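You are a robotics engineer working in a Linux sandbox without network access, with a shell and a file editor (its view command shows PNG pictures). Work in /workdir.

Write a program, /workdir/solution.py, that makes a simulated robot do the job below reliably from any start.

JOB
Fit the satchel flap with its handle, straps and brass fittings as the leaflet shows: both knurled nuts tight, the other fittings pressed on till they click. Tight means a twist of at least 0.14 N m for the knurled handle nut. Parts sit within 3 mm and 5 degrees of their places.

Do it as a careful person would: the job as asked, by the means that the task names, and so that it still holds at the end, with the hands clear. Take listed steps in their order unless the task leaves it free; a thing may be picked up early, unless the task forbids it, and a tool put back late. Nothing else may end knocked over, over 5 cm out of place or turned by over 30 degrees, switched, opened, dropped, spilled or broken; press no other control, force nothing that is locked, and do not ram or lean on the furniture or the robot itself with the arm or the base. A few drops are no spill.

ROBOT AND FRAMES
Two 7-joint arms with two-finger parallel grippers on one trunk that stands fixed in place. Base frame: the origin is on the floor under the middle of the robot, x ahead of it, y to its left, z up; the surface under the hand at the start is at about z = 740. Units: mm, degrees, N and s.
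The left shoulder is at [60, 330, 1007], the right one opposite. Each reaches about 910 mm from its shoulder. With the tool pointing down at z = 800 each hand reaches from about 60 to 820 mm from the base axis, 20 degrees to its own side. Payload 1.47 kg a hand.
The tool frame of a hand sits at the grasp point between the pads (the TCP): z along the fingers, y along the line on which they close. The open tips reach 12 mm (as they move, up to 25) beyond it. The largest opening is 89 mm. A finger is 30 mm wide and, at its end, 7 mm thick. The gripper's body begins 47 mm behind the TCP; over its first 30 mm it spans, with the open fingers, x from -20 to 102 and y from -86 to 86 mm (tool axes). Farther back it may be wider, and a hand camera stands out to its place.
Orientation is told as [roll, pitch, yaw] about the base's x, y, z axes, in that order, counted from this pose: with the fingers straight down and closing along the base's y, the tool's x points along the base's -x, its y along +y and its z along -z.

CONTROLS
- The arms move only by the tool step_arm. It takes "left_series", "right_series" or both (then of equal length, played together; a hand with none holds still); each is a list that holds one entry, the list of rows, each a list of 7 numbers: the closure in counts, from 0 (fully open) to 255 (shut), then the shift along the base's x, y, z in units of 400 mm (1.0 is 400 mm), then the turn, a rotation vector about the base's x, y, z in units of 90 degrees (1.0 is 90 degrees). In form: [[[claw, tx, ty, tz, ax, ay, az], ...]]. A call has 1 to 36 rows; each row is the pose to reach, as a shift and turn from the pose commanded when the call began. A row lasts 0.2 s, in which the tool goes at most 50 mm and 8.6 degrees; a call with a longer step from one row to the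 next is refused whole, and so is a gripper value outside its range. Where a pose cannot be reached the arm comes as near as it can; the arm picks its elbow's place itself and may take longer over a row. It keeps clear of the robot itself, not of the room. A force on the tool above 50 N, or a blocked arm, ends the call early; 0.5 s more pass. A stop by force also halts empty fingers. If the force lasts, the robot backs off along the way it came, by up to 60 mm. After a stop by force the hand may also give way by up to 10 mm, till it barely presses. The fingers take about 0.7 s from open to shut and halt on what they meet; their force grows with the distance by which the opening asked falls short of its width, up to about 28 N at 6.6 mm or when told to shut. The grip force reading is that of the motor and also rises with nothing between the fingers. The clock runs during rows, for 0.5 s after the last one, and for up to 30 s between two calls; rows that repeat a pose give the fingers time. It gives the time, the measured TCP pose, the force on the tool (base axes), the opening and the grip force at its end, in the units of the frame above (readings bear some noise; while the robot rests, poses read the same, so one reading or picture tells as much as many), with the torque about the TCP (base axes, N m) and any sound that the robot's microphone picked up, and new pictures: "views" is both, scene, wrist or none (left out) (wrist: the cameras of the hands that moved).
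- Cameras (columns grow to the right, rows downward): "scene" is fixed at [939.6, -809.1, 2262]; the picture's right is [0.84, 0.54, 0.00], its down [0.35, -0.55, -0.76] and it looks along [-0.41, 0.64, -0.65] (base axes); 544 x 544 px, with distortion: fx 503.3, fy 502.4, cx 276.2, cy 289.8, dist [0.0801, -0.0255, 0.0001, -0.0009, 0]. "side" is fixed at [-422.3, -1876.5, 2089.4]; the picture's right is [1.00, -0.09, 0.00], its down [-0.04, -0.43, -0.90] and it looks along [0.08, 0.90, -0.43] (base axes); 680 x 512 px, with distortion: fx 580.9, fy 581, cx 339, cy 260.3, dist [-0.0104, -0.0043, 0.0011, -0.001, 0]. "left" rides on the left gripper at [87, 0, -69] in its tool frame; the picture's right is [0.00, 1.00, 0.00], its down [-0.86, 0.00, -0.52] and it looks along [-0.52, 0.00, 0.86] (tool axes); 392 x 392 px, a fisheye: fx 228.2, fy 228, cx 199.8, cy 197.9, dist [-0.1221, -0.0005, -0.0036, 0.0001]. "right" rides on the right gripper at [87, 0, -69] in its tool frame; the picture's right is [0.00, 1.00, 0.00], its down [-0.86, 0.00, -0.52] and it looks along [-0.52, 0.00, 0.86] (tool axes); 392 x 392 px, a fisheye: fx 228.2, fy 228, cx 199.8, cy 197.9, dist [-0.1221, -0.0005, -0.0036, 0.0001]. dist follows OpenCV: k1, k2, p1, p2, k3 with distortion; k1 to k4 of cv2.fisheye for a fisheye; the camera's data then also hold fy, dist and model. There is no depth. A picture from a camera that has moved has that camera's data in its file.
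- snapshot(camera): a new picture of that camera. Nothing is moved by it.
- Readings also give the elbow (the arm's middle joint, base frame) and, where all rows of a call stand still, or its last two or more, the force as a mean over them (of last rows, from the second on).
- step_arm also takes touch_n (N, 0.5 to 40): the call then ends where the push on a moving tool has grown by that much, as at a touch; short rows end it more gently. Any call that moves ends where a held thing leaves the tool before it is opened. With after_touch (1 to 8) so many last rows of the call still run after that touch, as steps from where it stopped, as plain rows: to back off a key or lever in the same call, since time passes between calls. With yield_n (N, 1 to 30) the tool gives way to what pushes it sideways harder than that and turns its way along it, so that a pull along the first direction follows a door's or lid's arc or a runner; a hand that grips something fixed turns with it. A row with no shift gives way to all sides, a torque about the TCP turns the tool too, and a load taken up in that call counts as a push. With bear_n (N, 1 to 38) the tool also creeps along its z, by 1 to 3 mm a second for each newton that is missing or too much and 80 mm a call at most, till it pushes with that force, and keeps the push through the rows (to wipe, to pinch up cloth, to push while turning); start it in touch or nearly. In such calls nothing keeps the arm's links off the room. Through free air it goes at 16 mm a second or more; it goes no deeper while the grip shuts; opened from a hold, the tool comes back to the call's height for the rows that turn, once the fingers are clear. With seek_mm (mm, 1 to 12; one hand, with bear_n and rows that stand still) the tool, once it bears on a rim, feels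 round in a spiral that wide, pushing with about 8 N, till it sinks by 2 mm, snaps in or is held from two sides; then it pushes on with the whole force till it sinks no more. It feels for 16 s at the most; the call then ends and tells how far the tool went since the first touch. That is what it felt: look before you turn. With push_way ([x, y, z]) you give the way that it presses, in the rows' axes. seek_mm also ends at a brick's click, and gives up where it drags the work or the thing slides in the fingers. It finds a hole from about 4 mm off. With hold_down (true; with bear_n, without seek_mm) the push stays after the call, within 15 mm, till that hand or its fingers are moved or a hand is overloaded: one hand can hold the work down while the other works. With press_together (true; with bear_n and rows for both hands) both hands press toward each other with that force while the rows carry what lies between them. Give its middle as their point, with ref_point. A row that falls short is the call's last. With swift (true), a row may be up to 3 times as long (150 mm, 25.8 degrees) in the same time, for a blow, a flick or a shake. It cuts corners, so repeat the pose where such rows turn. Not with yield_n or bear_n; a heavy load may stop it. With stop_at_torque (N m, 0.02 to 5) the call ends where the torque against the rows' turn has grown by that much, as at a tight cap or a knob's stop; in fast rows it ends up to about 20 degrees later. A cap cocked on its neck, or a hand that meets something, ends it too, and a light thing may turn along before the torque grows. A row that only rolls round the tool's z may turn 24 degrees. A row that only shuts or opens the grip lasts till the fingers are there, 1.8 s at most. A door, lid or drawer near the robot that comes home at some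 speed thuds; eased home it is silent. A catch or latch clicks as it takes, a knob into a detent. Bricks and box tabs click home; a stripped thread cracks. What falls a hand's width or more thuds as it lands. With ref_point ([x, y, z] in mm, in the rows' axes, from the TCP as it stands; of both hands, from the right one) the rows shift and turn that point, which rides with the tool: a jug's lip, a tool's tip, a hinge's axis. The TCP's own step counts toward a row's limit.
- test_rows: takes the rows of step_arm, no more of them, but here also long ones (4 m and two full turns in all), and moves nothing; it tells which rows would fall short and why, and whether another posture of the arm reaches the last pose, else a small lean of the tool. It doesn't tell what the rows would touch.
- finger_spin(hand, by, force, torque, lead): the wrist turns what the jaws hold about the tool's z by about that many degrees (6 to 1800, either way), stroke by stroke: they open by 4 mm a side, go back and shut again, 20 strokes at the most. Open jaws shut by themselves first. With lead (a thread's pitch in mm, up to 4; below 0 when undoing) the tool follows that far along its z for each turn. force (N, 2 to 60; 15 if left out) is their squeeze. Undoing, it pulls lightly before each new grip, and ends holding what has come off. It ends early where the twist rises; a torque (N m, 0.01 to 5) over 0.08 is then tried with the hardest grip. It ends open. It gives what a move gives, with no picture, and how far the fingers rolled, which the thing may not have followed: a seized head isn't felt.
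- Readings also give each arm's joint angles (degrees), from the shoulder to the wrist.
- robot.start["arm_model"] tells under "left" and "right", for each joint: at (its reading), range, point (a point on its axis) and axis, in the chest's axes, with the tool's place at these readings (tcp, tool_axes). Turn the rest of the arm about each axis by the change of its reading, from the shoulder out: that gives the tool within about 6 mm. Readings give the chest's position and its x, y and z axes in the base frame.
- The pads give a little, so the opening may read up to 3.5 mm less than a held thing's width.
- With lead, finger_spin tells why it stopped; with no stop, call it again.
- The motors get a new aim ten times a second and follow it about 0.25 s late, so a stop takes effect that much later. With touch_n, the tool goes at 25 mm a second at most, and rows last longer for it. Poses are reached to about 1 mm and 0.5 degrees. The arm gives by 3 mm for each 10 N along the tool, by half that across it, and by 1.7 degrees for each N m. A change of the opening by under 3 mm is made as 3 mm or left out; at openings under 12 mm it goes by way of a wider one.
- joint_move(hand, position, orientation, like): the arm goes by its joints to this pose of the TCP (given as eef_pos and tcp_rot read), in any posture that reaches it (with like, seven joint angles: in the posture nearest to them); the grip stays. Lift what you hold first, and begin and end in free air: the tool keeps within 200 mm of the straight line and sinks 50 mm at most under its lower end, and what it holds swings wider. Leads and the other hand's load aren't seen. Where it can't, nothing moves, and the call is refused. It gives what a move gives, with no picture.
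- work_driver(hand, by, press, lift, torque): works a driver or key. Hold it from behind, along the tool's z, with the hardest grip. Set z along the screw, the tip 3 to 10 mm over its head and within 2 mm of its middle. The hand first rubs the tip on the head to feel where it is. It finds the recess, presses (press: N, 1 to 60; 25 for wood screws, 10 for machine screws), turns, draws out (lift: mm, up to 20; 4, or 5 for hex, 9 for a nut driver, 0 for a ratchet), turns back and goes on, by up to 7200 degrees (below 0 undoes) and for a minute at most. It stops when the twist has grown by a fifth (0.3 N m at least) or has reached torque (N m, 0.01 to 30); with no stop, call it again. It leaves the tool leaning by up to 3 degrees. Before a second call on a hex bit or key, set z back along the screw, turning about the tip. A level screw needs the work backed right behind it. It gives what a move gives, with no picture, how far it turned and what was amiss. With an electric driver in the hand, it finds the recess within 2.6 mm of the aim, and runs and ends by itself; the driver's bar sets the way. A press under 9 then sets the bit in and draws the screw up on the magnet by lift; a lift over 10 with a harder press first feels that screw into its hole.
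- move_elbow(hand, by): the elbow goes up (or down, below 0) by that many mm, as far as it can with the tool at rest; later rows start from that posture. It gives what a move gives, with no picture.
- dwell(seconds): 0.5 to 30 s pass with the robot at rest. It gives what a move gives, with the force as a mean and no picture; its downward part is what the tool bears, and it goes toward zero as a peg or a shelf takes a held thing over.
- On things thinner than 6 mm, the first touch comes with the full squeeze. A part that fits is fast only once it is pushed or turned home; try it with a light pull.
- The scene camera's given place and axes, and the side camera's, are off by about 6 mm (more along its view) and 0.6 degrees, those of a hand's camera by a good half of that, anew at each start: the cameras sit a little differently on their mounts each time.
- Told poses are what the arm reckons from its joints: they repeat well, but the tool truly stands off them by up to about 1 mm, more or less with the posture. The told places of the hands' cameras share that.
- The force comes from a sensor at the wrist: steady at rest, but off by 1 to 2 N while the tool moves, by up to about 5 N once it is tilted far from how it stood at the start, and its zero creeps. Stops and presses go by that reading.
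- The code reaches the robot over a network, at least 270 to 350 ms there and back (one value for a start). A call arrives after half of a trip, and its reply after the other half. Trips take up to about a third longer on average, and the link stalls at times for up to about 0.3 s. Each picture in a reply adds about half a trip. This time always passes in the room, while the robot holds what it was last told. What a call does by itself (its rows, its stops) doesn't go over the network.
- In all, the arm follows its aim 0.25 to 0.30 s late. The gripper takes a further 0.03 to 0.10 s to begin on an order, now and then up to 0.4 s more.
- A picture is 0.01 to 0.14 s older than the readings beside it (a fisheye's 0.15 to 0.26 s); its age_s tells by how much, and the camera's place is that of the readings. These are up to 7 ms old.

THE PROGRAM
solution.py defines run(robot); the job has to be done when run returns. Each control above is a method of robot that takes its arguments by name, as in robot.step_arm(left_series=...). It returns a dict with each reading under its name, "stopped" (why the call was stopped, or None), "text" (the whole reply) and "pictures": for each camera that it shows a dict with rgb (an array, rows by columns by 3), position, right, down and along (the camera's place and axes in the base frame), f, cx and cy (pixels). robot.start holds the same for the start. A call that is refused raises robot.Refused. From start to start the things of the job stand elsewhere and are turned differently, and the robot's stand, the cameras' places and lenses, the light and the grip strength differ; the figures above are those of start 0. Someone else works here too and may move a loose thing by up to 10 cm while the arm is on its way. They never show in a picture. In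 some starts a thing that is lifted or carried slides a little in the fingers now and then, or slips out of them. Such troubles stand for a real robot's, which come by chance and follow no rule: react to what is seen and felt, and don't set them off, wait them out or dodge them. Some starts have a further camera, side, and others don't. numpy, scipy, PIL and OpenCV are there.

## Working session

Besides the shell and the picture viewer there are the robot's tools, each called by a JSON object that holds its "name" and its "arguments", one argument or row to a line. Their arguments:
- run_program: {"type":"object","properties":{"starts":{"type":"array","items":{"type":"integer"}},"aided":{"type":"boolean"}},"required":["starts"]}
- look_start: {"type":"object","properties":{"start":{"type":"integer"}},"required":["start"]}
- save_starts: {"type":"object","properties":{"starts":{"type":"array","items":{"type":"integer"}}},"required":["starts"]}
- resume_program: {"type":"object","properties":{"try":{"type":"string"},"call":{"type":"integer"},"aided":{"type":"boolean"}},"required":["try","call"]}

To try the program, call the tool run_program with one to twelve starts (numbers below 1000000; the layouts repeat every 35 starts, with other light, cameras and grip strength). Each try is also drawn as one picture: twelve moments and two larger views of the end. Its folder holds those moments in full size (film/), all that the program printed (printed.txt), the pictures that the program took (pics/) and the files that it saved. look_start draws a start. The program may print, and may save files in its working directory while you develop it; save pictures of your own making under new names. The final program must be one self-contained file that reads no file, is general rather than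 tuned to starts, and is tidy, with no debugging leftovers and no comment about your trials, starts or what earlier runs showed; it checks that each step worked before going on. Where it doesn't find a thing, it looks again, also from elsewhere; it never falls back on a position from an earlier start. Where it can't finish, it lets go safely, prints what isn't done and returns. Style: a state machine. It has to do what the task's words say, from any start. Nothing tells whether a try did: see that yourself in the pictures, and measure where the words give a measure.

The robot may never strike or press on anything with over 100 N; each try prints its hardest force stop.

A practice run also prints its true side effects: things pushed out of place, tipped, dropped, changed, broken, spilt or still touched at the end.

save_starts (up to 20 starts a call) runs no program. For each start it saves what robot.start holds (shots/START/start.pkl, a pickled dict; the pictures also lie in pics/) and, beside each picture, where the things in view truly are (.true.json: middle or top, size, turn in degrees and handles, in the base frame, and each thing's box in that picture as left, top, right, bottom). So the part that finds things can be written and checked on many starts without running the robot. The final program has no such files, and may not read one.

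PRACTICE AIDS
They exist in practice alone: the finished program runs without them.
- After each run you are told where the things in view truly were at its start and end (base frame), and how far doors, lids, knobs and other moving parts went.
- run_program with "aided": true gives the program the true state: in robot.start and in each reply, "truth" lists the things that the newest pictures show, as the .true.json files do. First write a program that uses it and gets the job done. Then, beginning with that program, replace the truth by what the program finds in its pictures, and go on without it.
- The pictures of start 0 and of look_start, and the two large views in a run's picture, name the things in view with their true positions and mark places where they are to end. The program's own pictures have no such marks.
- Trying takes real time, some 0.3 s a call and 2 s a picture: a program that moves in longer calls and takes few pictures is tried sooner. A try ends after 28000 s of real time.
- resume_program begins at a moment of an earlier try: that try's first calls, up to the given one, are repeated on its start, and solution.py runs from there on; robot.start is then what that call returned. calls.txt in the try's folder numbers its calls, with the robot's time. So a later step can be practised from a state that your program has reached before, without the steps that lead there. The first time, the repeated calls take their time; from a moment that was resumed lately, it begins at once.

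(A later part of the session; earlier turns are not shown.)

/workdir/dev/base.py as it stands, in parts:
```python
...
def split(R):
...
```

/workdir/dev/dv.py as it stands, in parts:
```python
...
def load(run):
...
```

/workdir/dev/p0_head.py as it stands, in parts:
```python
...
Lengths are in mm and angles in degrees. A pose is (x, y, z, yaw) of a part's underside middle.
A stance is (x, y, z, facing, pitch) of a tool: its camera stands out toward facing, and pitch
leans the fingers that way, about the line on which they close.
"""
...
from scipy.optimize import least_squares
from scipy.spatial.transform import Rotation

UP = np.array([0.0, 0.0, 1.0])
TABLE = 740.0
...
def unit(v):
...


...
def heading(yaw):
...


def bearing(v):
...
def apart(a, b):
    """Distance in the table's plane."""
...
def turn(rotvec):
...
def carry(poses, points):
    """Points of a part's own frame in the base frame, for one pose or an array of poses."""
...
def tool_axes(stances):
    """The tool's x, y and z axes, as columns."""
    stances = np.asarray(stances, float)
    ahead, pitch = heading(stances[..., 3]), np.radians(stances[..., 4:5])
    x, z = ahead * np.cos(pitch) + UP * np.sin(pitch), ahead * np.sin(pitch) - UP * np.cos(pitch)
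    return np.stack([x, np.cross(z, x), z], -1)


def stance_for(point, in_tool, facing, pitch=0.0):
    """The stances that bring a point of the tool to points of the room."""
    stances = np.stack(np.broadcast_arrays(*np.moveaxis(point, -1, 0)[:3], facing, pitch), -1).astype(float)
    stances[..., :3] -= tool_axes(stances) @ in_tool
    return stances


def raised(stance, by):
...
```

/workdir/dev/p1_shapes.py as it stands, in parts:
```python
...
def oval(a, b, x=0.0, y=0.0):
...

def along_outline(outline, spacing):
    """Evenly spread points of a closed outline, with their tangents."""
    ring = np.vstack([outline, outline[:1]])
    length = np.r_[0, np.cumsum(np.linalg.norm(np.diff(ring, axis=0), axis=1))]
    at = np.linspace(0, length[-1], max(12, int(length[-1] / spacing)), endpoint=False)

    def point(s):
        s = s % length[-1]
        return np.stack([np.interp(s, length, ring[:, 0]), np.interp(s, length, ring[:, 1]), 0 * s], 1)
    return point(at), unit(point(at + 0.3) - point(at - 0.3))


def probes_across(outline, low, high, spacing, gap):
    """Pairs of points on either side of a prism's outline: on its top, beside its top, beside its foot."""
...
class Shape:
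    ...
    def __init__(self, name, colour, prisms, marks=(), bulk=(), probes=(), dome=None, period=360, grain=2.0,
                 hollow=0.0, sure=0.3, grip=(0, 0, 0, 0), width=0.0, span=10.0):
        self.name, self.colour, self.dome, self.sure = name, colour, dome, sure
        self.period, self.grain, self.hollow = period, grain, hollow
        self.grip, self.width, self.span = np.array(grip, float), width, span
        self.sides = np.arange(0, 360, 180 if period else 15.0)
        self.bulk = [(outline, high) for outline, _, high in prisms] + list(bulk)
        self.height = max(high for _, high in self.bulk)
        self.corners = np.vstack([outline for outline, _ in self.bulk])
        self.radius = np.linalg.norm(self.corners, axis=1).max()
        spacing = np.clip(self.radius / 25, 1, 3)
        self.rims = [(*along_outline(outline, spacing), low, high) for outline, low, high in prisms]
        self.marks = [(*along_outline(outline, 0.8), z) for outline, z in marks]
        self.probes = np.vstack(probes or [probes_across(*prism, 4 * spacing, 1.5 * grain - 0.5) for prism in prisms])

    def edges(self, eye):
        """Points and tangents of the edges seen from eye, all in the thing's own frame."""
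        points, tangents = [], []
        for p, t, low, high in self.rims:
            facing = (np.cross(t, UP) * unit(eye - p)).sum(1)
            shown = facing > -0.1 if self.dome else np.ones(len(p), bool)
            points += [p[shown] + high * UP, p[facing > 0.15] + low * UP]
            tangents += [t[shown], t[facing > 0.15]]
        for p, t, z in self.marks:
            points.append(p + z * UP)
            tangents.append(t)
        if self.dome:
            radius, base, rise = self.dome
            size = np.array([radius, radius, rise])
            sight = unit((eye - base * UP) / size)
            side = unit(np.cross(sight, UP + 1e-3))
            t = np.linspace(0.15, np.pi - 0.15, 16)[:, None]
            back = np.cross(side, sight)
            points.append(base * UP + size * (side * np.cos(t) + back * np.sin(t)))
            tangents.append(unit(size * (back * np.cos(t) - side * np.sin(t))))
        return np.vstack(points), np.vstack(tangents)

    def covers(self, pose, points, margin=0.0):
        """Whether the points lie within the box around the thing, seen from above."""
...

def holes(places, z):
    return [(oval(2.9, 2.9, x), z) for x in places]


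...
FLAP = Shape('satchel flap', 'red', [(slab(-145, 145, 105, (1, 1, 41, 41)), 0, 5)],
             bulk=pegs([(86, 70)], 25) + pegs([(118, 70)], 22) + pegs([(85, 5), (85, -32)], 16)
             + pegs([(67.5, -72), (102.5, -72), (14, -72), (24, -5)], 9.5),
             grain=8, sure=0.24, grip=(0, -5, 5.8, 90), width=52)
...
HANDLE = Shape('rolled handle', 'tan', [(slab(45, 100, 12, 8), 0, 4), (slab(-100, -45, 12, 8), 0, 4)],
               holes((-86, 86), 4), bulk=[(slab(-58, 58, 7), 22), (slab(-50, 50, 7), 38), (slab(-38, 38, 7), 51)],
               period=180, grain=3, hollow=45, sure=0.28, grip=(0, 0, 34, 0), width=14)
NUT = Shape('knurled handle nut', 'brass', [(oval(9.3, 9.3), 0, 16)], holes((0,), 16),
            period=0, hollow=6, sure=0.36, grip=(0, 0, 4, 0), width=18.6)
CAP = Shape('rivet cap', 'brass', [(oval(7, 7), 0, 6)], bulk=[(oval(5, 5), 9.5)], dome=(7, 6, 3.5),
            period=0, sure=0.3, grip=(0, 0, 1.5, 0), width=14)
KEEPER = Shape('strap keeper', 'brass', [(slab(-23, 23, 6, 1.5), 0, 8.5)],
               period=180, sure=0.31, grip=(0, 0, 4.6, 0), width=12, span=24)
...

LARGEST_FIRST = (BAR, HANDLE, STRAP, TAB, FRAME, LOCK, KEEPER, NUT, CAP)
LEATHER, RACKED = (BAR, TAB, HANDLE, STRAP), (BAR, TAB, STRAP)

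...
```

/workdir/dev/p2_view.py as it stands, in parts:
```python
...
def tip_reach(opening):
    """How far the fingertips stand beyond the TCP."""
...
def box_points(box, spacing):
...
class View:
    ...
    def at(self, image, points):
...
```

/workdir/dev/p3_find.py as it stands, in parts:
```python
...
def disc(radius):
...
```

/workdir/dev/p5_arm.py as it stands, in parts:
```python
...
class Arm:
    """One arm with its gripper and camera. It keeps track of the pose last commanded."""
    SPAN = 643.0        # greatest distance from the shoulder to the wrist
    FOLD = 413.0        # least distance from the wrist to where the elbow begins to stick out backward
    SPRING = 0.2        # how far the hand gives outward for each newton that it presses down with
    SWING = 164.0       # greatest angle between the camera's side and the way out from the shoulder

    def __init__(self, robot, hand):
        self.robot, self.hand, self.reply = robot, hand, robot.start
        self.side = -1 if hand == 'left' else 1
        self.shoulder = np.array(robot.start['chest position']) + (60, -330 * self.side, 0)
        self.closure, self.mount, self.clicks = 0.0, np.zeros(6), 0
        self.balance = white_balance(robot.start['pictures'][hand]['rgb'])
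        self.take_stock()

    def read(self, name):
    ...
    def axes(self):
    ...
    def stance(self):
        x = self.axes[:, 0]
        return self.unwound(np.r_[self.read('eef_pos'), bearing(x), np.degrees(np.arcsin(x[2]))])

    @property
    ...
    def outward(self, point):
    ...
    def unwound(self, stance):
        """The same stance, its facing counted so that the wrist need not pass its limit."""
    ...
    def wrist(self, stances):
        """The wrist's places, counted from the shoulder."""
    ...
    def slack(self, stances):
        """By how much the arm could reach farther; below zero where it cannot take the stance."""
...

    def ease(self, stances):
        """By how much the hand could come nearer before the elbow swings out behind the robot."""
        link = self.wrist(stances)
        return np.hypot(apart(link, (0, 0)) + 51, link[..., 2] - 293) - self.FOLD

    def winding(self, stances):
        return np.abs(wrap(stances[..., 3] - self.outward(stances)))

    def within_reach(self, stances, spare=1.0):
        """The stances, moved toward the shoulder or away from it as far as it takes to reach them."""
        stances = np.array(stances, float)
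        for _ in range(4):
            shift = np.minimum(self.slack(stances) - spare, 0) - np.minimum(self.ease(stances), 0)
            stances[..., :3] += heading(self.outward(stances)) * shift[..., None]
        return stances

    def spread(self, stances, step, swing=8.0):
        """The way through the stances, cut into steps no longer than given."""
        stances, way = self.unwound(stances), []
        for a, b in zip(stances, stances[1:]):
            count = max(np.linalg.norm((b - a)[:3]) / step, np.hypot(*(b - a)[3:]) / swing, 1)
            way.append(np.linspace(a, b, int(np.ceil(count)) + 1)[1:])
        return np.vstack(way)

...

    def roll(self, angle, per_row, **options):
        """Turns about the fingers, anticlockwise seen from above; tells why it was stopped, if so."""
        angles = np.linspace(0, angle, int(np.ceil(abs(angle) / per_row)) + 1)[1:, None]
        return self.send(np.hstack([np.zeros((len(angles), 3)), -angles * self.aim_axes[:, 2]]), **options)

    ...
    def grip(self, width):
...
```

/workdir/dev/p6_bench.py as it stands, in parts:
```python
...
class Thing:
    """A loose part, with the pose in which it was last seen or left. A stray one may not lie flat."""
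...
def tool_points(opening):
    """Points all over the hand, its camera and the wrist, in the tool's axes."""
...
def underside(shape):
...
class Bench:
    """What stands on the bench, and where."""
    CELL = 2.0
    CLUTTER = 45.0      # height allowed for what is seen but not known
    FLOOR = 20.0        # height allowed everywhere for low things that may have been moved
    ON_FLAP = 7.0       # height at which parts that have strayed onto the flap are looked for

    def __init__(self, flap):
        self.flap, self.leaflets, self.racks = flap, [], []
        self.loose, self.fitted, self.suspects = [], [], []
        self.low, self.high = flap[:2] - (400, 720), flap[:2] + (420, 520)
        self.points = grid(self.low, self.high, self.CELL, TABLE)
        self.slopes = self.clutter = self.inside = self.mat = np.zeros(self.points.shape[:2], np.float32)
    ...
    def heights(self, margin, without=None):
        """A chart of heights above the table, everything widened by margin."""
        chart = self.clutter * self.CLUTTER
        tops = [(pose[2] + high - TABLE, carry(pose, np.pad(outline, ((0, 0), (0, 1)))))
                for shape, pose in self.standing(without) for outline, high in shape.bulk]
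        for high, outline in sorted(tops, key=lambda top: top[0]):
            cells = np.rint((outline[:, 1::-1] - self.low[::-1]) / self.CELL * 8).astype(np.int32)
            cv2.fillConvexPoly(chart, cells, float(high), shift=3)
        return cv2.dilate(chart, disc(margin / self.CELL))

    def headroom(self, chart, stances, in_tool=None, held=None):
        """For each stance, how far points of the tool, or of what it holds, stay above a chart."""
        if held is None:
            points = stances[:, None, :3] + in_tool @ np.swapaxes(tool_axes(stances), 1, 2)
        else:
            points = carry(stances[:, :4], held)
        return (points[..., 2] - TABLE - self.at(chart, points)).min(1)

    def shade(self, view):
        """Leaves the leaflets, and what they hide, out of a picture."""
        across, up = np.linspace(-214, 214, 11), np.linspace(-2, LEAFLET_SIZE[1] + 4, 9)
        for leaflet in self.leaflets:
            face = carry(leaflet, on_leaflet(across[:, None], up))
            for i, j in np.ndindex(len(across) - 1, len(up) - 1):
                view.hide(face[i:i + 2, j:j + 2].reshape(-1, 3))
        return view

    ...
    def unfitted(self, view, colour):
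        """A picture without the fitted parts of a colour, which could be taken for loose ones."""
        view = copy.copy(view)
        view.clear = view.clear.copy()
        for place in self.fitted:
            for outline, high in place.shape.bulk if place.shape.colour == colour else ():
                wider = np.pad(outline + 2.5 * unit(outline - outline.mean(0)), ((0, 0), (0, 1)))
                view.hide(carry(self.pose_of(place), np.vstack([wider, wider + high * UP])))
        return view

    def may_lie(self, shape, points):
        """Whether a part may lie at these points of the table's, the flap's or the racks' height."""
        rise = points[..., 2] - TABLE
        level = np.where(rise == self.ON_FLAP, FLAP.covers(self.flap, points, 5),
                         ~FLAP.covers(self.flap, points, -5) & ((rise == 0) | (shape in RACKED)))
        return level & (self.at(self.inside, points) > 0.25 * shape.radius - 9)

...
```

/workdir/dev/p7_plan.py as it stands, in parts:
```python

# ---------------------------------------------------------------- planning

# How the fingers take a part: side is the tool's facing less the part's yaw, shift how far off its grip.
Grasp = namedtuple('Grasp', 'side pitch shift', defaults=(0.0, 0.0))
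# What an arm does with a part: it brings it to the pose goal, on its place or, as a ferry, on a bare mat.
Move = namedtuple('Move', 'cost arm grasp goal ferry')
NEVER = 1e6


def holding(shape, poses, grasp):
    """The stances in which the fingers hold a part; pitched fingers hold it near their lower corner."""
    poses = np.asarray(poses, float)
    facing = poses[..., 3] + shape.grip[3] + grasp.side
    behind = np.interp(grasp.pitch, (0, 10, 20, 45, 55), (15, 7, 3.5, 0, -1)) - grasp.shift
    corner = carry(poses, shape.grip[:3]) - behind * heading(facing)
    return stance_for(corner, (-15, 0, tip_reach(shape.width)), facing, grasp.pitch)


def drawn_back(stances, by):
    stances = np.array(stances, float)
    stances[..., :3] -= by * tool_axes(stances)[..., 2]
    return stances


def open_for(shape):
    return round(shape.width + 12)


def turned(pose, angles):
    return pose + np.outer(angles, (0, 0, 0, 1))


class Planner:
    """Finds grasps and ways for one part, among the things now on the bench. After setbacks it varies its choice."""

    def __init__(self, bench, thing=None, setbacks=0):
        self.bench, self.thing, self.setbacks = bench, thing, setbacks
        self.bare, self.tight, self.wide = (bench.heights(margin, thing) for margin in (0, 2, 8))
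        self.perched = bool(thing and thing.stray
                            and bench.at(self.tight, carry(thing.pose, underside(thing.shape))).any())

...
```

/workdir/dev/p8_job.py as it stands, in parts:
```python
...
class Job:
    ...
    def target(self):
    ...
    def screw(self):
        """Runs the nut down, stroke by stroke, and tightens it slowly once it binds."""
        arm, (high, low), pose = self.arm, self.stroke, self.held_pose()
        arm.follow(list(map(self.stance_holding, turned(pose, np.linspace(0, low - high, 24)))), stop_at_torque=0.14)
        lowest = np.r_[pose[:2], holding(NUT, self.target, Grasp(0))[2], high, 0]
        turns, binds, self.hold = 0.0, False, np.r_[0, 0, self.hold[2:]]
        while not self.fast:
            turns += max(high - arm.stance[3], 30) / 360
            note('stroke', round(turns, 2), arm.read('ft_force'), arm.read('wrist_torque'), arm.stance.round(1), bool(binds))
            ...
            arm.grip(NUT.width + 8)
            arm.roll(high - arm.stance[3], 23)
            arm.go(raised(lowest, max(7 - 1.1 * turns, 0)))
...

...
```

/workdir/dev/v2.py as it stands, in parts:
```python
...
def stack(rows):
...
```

View /tmp/a.png

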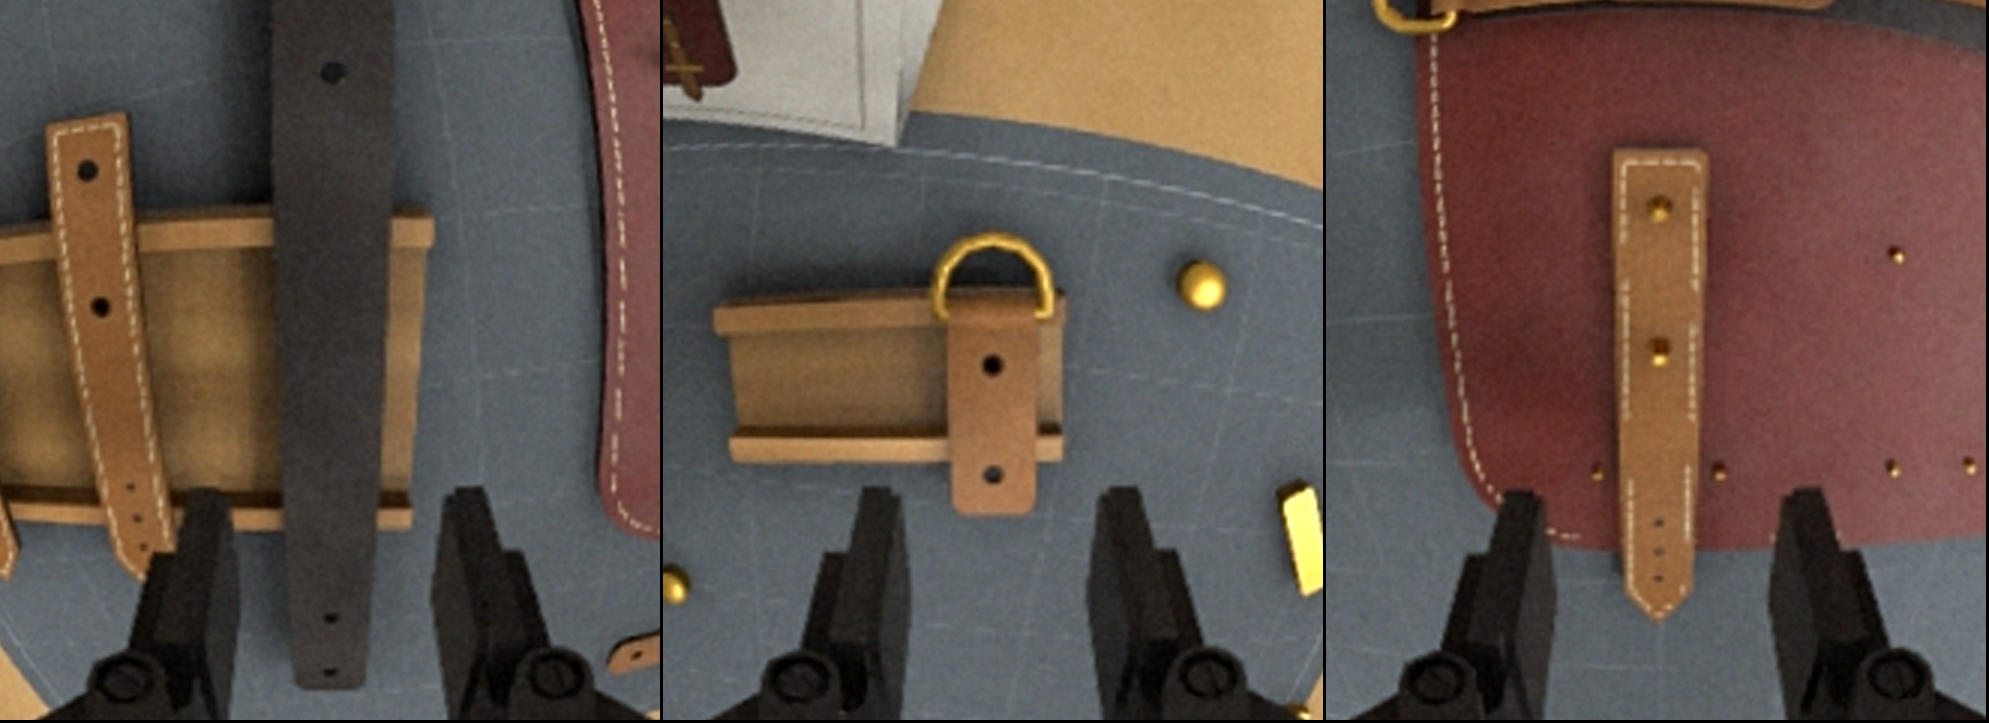

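```bash
cd /workdir; python3 - <<'E'
def edit(p, *pairs):
    s=open(p).read()
    for a,b in pairs:
        assert s.count(a)==1,(p,a,s.count(a))
        s=s.replace(a,b)
    open(p,'w').write(s)
def between(p,a,b,new):
    s=open(p).read(); i=s.index(a); j=s.index(b,i) if b else len(s); open(p,'w').write(s[:i]+new+s[j:])
open('/workdir/dev/ed.py','w').write('''def edit(p, *pairs):
    s=open(p).read()
    for a,b in pairs:
        assert s.count(a)==1,(p,a,s.count(a))
        s=s.replace(a,b)
    open(p,'w').write(s)
def between(p,a,b,new):
    s=open(p).read(); i=s.index(a); j=s.index(b,i) if b else len(s); open(p,'w').write(s[:i]+new+s[j:])
P0,P1,P2,P3,P5,P6,P7,P8=[f'/workdir/dev/{n}.py' for n in 'p0_head p1_shapes p2_view p3_find p5_arm p6_bench p7_plan p8_job'.split()]
''')
exec(open('/workdir/dev/ed.py').read())
edit(P0,('''A stance is (x, y, z, facing, pitch) of a tool: its camera stands out toward facing, and pitch
leans the fingers that way, about the line on which they close.''','''A stance is (x, y, z, facing, pitch, roll) of a tool: its camera stands out toward facing, pitch
leans the fingers that way, about the line on which they close, and roll leans them to the left of it.'''))
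between(P0,'    ahead, pitch = heading(stances[..., 3])','    stances[..., :3] -= tool_axes','''    ahead, pitch, roll = heading(stances[..., 3]), np.radians(stances[..., 4:5]), np.radians(stances[..., 5:6])
    up = UP * np.cos(roll) + np.cross(ahead, UP) * np.sin(roll)
    x, z = ahead * np.cos(pitch) + up * np.sin(pitch), ahead * np.sin(pitch) - up * np.cos(pitch)
    return np.stack([x, np.cross(z, x), z], -1)


def stance_for(point, in_tool, *angles):
    """The stances that bring a point of the tool to points of the room."""
    stances = np.stack(np.broadcast_arrays(*np.moveaxis(point, -1, 0)[:3], *angles), -1).astype(float)
''')
edit(P5,('''    FOLD = 413.0        # least distance from the wrist to where the elbow begins to stick out backward
''','''    CRAMP = 130.0       # the most by which the hand may come nearer than is good for the elbow
'''),
('''        self.closure, self.mount''','''        self.hub = np.array([540.0, -200 * self.side, 1030, 15 * self.side, 0, 0])
        self.parking = np.array([520.0, 400, 1030, 9, 0, 0] if hand == 'left' else [330.0, -640, 1060, -49, 0, 0])
        self.closure, self.mount'''),
('''        x = self.axes[:, 0]
        return self.unwound(np.r_[self.read('eef_pos'), bearing(x), np.degrees(np.arcsin(x[2]))])
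''','''        _, y, z = self.axes.T
        ahead = unit(np.cross(UP, y))
        return self.unwound(np.r_[self.read('eef_pos'), bearing(ahead), np.degrees(np.arcsin([z @ ahead, -y[2]]))])
'''),
('np.hypot(*(b - a)[3:]) / swing','np.linalg.norm((b - a)[3:]) / swing'),
('''def roll(self''','''def spin(self'''))
between(P5,'    def ease(self','    def winding','''    def cramp(self, stances):
        """By how much the hand is nearer than where the elbow begins to stick out behind the robot's flank."""
        link = self.wrist(stances)
        fold = np.interp(-self.side * bearing(link), (-30, 0, 25), (415, 460, 505))
        return np.clip(fold - np.hypot(apart(link, (0, 0)) + 51, link[..., 2] - 293), 0, None)

''')
edit(P5,('def within_reach(self, stances, spare=1.0):','def within_reach(self, stances, spare=1.0, cramp=np.inf):'),
('np.minimum(self.slack(stances) - spare, 0) - np.minimum(self.ease(stances), 0)','np.minimum(self.slack(stances) - spare, 0) + np.maximum(self.cramp(stances) - cramp, 0)'))
s=open(P8).read().replace('arm.roll(','arm.spin('); open(P8,'w').write(s)
E
grep -n "ease\|HUB\|PARKED\|ASIDE" dev/p[0-9]*.py
```

```text
dev/p7_plan.py:47:        slack = np.min([arm.slack(stances) - 3, arm.slack(above), arm.ease(above)], 0)
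dev/p7_plan.py:114:            able = (arm.slack(stances) > 15) & (arm.winding(stances) < 150) & (arm.ease(drawn_back(stances, 60)) > 5)
dev/p8_job.py:28:    HUB = np.array([540.0, 200.0, 1030.0, -15.0, 0.0])
dev/p8_job.py:29:    PARKED = np.array([330.0, -640.0, 1060.0, -49.0, 0.0])
dev/p8_job.py:30:    ASIDE = np.array([520.0, 400.0, 1030.0, 9.0, 0.0])
dev/p8_job.py:91:            self.travel(self.ASIDE if self.arm is self.left else self.PARKED)
dev/p8_job.py:94:            self.travel(self.HUB)
dev/p8_job.py:95:            arm.straighten(self.HUB)
dev/p8_job.py:148:    def release(self, gap=8):
dev/p8_job.py:155:        self.right.straighten(self.PARKED)
dev/p8_job.py:156:        self.left.straighten(self.HUB)
dev/p8_job.py:276:        self.release(12)
dev/p8_job.py:325:            self.release()
dev/p8_job.py:349:        self.release()
dev/p8_job.py:353:        """Presses with rising force till the part clicks, and eases off before letting go."""
dev/p8_job.py:361:        self.release()
dev/p8_job.py:398:            self.release()
dev/p8_job.py:402:                self.release()
dev/p8_job.py:424:            self.release()
dev/p8_job.py:427:        self.travel(self.HUB if self.arm is self.left else self.PARKED)
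```

```bash
cd /workdir; python3 - <<'E'
exec(open('/workdir/dev/ed.py').read())
# ---- shapes
edit(P1,('''        self.height = max(high for _, high in self.bulk)
        self.corners = np.vstack([outline for outline, _ in self.bulk])
''','''        self.solid = np.vstack([level(outline, z) for outline, high in self.bulk for z in (0, high)])
        self.corners, self.height = self.solid[:, :2], self.solid[:, 2].max()
        self.upright, self.tip = self, 0
'''),
('''def along_outline(''','''def level(outline, z=0.0):
    return np.column_stack([outline, np.full(len(outline), z)])


def along_outline('''),
('''            shown = facing > -0.1 if self.dome else np.ones(len(p), bool)
            points += [p[shown] + high * UP, p[facing > 0.15] + low * UP]
            tangents += [t[shown], t[facing > 0.15]]
        for p, t, z in self.marks:
            points.append(p + z * UP)
            tangents.append(t)
        if self.dome:
''','''            top = facing > -0.1 if self.dome else (facing > 0.15) | (eye[2] > high)
            foot = (facing > 0.15) | (eye[2] < low)
            points += [p[top] + high * UP, p[foot] + low * UP]
            tangents += [t[top], t[foot]]
            for k in np.flatnonzero(facing * np.roll(facing, 1) < 0) if abs(unit(eye)[2]) < 0.6 else ():
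                points.append(p[k] + np.outer(np.arange(low + 0.5, high), UP))
                tangents.append(0 * points[-1] + UP)
        for p, t, z in self.marks:
            if (eye[2] > z) == (z > 0):
                points.append(p + z * UP)
                tangents.append(t)
        if self.dome and unit(eye)[2] > -0.35:
'''),
('''def holes(places, z):''','''class Tipped(Shape):
    """A part that has tipped about its x: by 90, so that its top points to +y, or by 180."""

    def __init__(self, upright, tip, **traits):
        self.axes = turn((-tip, 0, 0))
        solid = upright.solid @ self.axes.T
        self.offset = -np.r_[(solid.min(0) + solid.max(0))[:2] / 2, solid[:, 2].min()]
        solid += self.offset
        outline, high = solid[ConvexHull(solid[:, :2]).vertices, :2], solid[:, 2].max()
        traits.setdefault('probes', [probes_across(outline, high / 2, high / 2, 4, 2.5)])
        super().__init__(upright.name, upright.colour, [(outline, 0, high)], sure=upright.sure, **traits)
        self.upright, self.tip = upright, tip

    def edges(self, eye):
        points, tangents = self.upright.edges((eye - self.offset) @ self.axes)
        return points @ self.axes.T + self.offset, tangents @ self.axes.T


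def holes(places, z):'''),
("0, 16)], holes((0,), 16),","0, 16)], holes((0,), 16) + holes((0,), 0),"),
("[(oval(7, 7), 0, 6)], bulk","[(oval(7, 7), 0, 6)], holes((0,), 0), bulk"),
('''
LARGEST_FIRST =''','''TIPPED = (Tipped(NUT, 90, period=180, hollow=4, grip=(0, 0, 3, 90), width=18.6),
          Tipped(CAP, 90, grip=(0, -1.5, 1.5, 90), width=14),
          Tipped(CAP, 180, period=0, hollow=5, grip=(0, 0, 2, 0), width=14),
          Tipped(KEEPER, 90, grip=(0, 0, 1.5, 90), width=46),
          Tipped(KEEPER, 180, period=180, grip=(0, 0, 1.5, 90), width=46),
          Tipped(HANDLE, 90, grain=3, hollow=45, grip=(0, 18.5, 2, 0), width=14))

LARGEST_FIRST ='''))
edit(P0,('from scipy.spatial.transform','from scipy.spatial import ConvexHull\nfrom scipy.spatial.transform'))
edit(P6,('carry(pose, np.pad(outline, ((0, 0), (0, 1)))))','carry(pose, level(outline)))'),
('wider = np.pad(outline + 2.5 * unit(outline - outline.mean(0)), ((0, 0), (0, 1)))','wider = level(outline + 2.5 * unit(outline - outline.mean(0)))'),
('''        level = np.where(rise == self.ON_FLAP, FLAP.covers(self.flap, points, 5),
                         ~FLAP.covers(self.flap, points, -5) & ((rise == 0) | (shape in RACKED)))
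        return level & (''','''        borne = np.where(rise == self.ON_FLAP, FLAP.covers(self.flap, points, 5),
                         ~FLAP.covers(self.flap, points, -5) & ((rise == 0) | (shape in RACKED)))
        return borne & ('''),
('# height allowed everywhere for low things that may have been moved','# height that an empty hand allows everywhere for low things that may have been moved'))
between(P6,'    def headroom(','    def shade(','''    def headroom(self, chart, stances, in_tool):
        """For each stance, how far points that ride with the tool stay above a chart."""
        points = stances[:, None, :3] + in_tool @ np.swapaxes(tool_axes(stances), 1, 2)
        return (points[..., 2] - TABLE - self.at(chart, points)).min(1)

''')
open(P7,'w').write('''

# ---------------------------------------------------------------- planning

# How the fingers take a part: side is the tool's facing less the part's yaw, shift how far off its grip.
Grasp = namedtuple('Grasp', 'side pitch shift roll', defaults=(0.0, 0.0, 0.0))
# What an arm does with a part: it brings it to the pose goal. That is its place, or else a spot on a bare mat,
# and then ferry is the grasp in which the part is left there.
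Move = namedtuple('Move', 'cost arm grasp goal ferry')
NEVER = 1e6


def holding(shape, poses, grasp):
    """The stances in which the fingers hold a part; pitched fingers hold it near their lower corner."""
    poses = np.asarray(poses, float)
    facing, way = poses[..., 3] + shape.grip[3] + grasp.side, 1 if grasp.pitch >= 0 else -1
    behind = way * np.interp(abs(grasp.pitch), (0, 10, 20, 45, 55), (15, 7, 3.5, 0, -1)) - grasp.shift
    corner = carry(poses, shape.grip[:3]) - behind * heading(facing)
    return stance_for(corner, (-15 * way, 0, tip_reach(shape.width)), facing, grasp.pitch, grasp.roll)


def tumbles(shape):
    """Pairs of grasps, for taking a tipped part and for leaving it, that turn it by a quarter toward upright."""
    if shape.upright is HANDLE:
        return [(Grasp(side, roll=-12 * way), Grasp(side, roll=66 * way)) for side, way in ((0, 1), (180, -1))]
    if shape.tip == 180:
        return [(Grasp(side, 58), Grasp(side, -32)) for side in shape.sides]
    return [(Grasp(side, 0, 8), Grasp(side, 60)) for side in range(0, 360, shape.period)]


def drawn_back(stances, by):
    stances = np.array(stances, float)
    stances[..., :3] -= by * tool_axes(stances)[..., 2]
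    return stances


def open_for(shape):
    return round(shape.width + 12)


def turned(pose, angles):
    return pose + np.outer(angles, (0, 0, 0, 1))


class Planner:
    """Finds grasps and ways for one part, among the things now on the bench. After setbacks it varies its choice."""
    EASY = 30.0     # cost of a stance that is still comfortable
    DETOURS = [np.zeros(6)] + [np.r_[length * heading(way), 0, 0, 0]
                               for length in (45, 100, 170, 250) for way in range(0, 360, 45)]

    def __init__(self, bench, thing=None, setbacks=0):
        self.bench, self.thing, self.setbacks = bench, thing, setbacks
        self.bare, self.tight, self.wide = (bench.heights(margin, thing) for margin in (0, 2, 8))

    @property
    def perched(self):
        """Whether the part has strayed onto something, and so may lie aslant."""
        thing = self.thing
        return thing.stray and self.bench.at(self.tight, carry(thing.pose, underside(thing.shape))).any()

    def cost(self, arm, stances, opening):
        """How awkward the stances are; NEVER for those that the arm cannot take."""
        above = drawn_back(stances, 60)
        slack, cramp = np.minimum(arm.slack(stances) - 3, arm.slack(above)), arm.cramp(above)
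        costs = np.full(len(stances), NEVER)
        able = np.flatnonzero((slack > 1) & (cramp < arm.CRAMP) & arm.supple(stances))
        tight, wide, leaflets = (self.bench.headroom(chart, stances[able], tool_points(opening))
                                 for chart in (self.tight, self.wide, self.bench.slopes))
        costs[able] = (NEVER * (leaflets < 0) + 15 * np.clip(-tight, 0, 20) + np.clip(-wide, 0, 15)
                       + np.clip(12 - slack[able], 0, None) + np.clip(25 - leaflets, 0, None)
                       + 0.3 * cramp[able] + (arm.winding(stances[able]) / 80) ** 4)
        return costs

    def taking(self, grasp):
        """The stances for taking the part where it lies. Around a stray one the fingers go as deep as they can."""
        shape, pose = self.thing.shape, self.thing.pose
        if not self.thing.stray:
            return holding(shape, pose, grasp)
        stances = np.atleast_2d(holding(shape, np.r_[pose[:2], TABLE, pose[3]], grasp))
        room = np.min([self.bench.headroom(self.bare, stances, tool_points(opening))
                       for opening in (round(shape.width) + 3, open_for(shape))], 0)
        return raised(stances, np.clip(0.5 - room, 0, None)).reshape(np.shape(grasp.side) + (6,))

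    def takings(self, arm, grasp):
        """The grasp from each of its sides, with its cost. A stray part is best taken where nothing else
        stands high under the fingers or between them."""
        shape, grasp = self.thing.shape, grasp._replace(side=np.atleast_1d(grasp.side))
        stances = self.taking(grasp)
        costs = self.cost(arm, stances, open_for(shape)) + 5 * abs(grasp.shift) / shape.span
        costs += 8 * self.setbacks * np.random.default_rng(self.setbacks + round(abs(grasp.shift))).random(len(costs))
        if self.thing.stray:
            gap = box_points(((-15, 15), (-shape.width / 2, shape.width / 2), (tip_reach(shape.width),) * 2), 2)
            middle = gap[apart(gap, (0, 0)) < 4]
            costs += 3 * np.clip(-self.bench.headroom(self.tight, stances, gap), 0, None)
            costs += 10 * np.clip(self.bench.headroom(self.bare, stances, middle) - 30 * np.sin(np.radians(grasp.pitch))
                                  - shape.grip[2], 0, None)
        return [(cost, grasp._replace(side=side)) for cost, side in zip(costs, grasp.side)]

    def move(self, arms, target):
        """What is best done next with the part, or None."""
        if self.thing.shape.tip:
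            return self.tumble(arms, target) or self.ferry(arms, target)
        direct = self.direct(arms[0], target)
        return direct if direct and not self.perched else self.ferry(arms, target) or direct

    def direct(self, arm, target):
        """The best way to take the part straight to its place, or None."""
        shape, moves = self.thing.shape, []
        goals = turned(target, np.arange(0, 360, shape.period or 15))
        for pitch in (0, 5, 10) if shape in LEATHER else (0, 15, 20) if shape is CAP else (0,):
            for taking, grasp in sorted(self.takings(arm, Grasp(shape.sides, pitch)))[:2]:
                costs = self.cost(arm, holding(shape, goals, grasp), open_for(shape) - 4)
                moves.append(Move(taking + costs.min() + pitch, arm, grasp, goals[costs.argmin()], None))
        best = min(moves, key=lambda move: move.cost)
        return best if best.cost < NEVER else None

    def ferry(self, arms, target):
        """The best way to bring the part to a bare spot within the first arm's reach, or None."""
        shape = self.thing.shape
        grasps = [Grasp(shape.sides, pitch) for pitch in (0, 10, 20, 28, 35, 42, 49, 55)]
        if self.thing.stray:
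            grasps += [Grasp(shape.sides, 0, share * shape.span) for share in np.linspace(-1, 1, 8)]
        return self.first_possible(arms, target, NEVER, [
            (cost + 1.5 * grasp.pitch + 12 * rank, rank, grasp, grasp) for rank, arm in enumerate(arms)
            for sides in grasps for cost, grasp in self.takings(arm, sides)])

    def tumble(self, arms, target):
        """The best way to turn a tipped part toward upright and leave it on a bare spot, or None."""
        return self.first_possible(arms, target, 2 * self.EASY, [
            (self.takings(arms[0], grasp)[0][0], 0, grasp, leaving) for grasp, leaving in tumbles(self.thing.shape)])

    def first_possible(self, arms, target, limit, options):
        for cost, rank, grasp, leaving in sorted(options)[:8]:
            goal = self.free_spot(arms[rank], grasp, leaving, arms[0], target) if cost < limit else None
            if goal is not None:
                return Move(cost, arms[rank], grasp, goal, leaving)
        return None

    def free_spot(self, arm, grasp, leaving, fitter, target):
        """A pose on a bare mat in which arm can leave the part, for fitter to go on with it; or None."""
        bench, shape = self.bench, self.thing.shape
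        taken = np.float32(cv2.dilate(np.uint8(~bench.mat | (self.wide > 0)), disc(2)))
        spots = bench.points[::7, ::7][taken[::7, ::7] == 0]
        length, breadth = 18 if leaving == grasp else 30, shape.width / 2 + 16
        fingers = carry(shape.grip, box_points(((-length, length), (-breadth, breadth), (0, 0)), 6))
        footprint, options = np.vstack([underside(shape), fingers]), []
        for yaw in np.arange(0, 360, 20.0):
            poses = np.column_stack([spots, np.full(len(spots), yaw)])
            stances, next_stances = holding(shape, poses, leaving), holding(shape, poses, Grasp(0))
            able = (arm.slack(stances) > 15) & (fitter.slack(next_stances) > 25) & arm.supple(stances, 14)
            able[able] = bench.at(taken, carry(poses[able], footprint)).max(1) == 0
            cramp = np.maximum(arm.cramp(drawn_back(stances, 60)), fitter.cramp(raised(next_stances, 60)))
            costs = apart(poses, self.thing.pose) + 0.6 * arm.winding(stances) + 4 * cramp
            options += [(costs[k], poses[k], stances[k]) for k in np.flatnonzero(able)]
        later = copy.copy(self)
        for _, pose, stance in sorted(options, key=lambda option: option[0])[8 * self.setbacks:][:1200:4]:
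            later.thing = Thing(shape, pose)
            if self.cost(arm, raised(stance, 8 * (leaving != grasp))[None], open_for(shape))[0] < self.EASY and (
                    leaving != grasp or later.can_go_on(fitter, target)):
                return pose
        return None

    def can_go_on(self, arm, target):
        if self.thing.shape.tip:
            return any(self.takings(arm, grasp)[0][0] < self.EASY for grasp, _ in tumbles(self.thing.shape))
        return self.direct(arm, target) is not None

    def stroke(self, arm, target):
        """The widest run of facings, from high to low, through which the fingers can turn a nut."""
        facings = arm.outward(target) + np.arange(150, -151, -5.0)
        stances = holding(NUT, target, Grasp(facings - target[3]))
        free = self.bench.headroom(self.bench.slopes, stances, tool_points(open_for(NUT))) > 4
        runs = np.split(np.arange(len(free)), np.flatnonzero(np.diff(free)) + 1)
        run = max((run for run in runs if free[run[0]]), key=len, default=[0])
        run = run[max(0, len(run) // 2 - 17):][:35]
        return facings[run[0]], facings[run[-1]]

    def route(self, arm, goal, load=None):
        """A way to the goal, or to a stance above it, on which hand and load clear everything. A load, given by
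        its points in the tool's axes, goes slowly, low and round things, so that it would not fall far."""
        bench, start, body = self.bench, arm.stance, tool_points(int(np.ceil(arm.opening)))
        if load is None:
            chart, clearance, pace = np.maximum(bench.heights(5), bench.FLOOR), 15, 3
        else:
            chart, clearance, pace = bench.heights(8, self.thing), 4 + self.thing.shape.radius / 50, 2
            body = np.vstack([body, load])
        chart = np.maximum(chart, bench.slopes)

        def lifted(way, points):
            return way[:, 2] + np.clip(clearance - bench.headroom(chart, way, points), 0, None)

        def laid_out(detours, points):
            way = np.vstack([start, arm.spread([start, start + detours[0], goal + detours[1], goal], 10, 2.6)])
            way = arm.within_reach(way, cramp=cramp)
            for _ in range(2):
                way[:, 2] = maximum_filter1d(lifted(way, points), 7)
                way = arm.within_reach(way, cramp=cramp)
            return way

        def effort(detours):
            way = laid_out(detours, body[::5])
            total = len(way) + np.abs(np.diff(np.r_[start[2], way[:, 2], goal[2]])).sum() / 5
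            if load is not None:
                middles = way[:, :3] + tool_axes(way) @ load.mean(0)
                total += (((middles[:, 2] - TABLE - self.thing.shape.height / 2) / 10) ** 2).sum()
                total += np.clip(20 + self.thing.shape.radius / 3 - bench.at(bench.inside, middles), 0, None).sum()
            return total

        end = arm.within_reach(np.r_[goal[:2], lifted(goal[None], body), goal[3:]])
        cramp, detours = max(arm.cramp(start), arm.cramp(end)), (self.DETOURS[0],) * 2
        if load is not None or laid_out(detours, body)[:, 2].max() > max(start[2], end[2]) + 40:
            detours = min(zip(self.DETOURS, self.DETOURS), key=effort)
            detours = min(itertools.product(detours[:1], self.DETOURS), key=effort)
            detours = min(itertools.product(self.DETOURS, detours[1:]), key=effort)
        way = laid_out(detours, body)
        return np.vstack([way[:1], way[:1], way[pace::pace], way[-1:], end])
''')
edit(P5,('''    def within_reach(''','''    def supple(self, stances, spare=0.0):
        """Whether the wrist can take the stances. The steepest leans go sideways, away from the forearm's line."""
        z = tool_axes(stances)[..., 2]
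        sideways = np.abs((z * heading(bearing(self.wrist(stances)) + 90)).sum(-1))
        return (self.winding(stances) < self.SWING - spare) & ((z[..., 2] < -0.56) | (sideways > 0.55))

    def within_reach('''))
E
```

```text
(no output)
```

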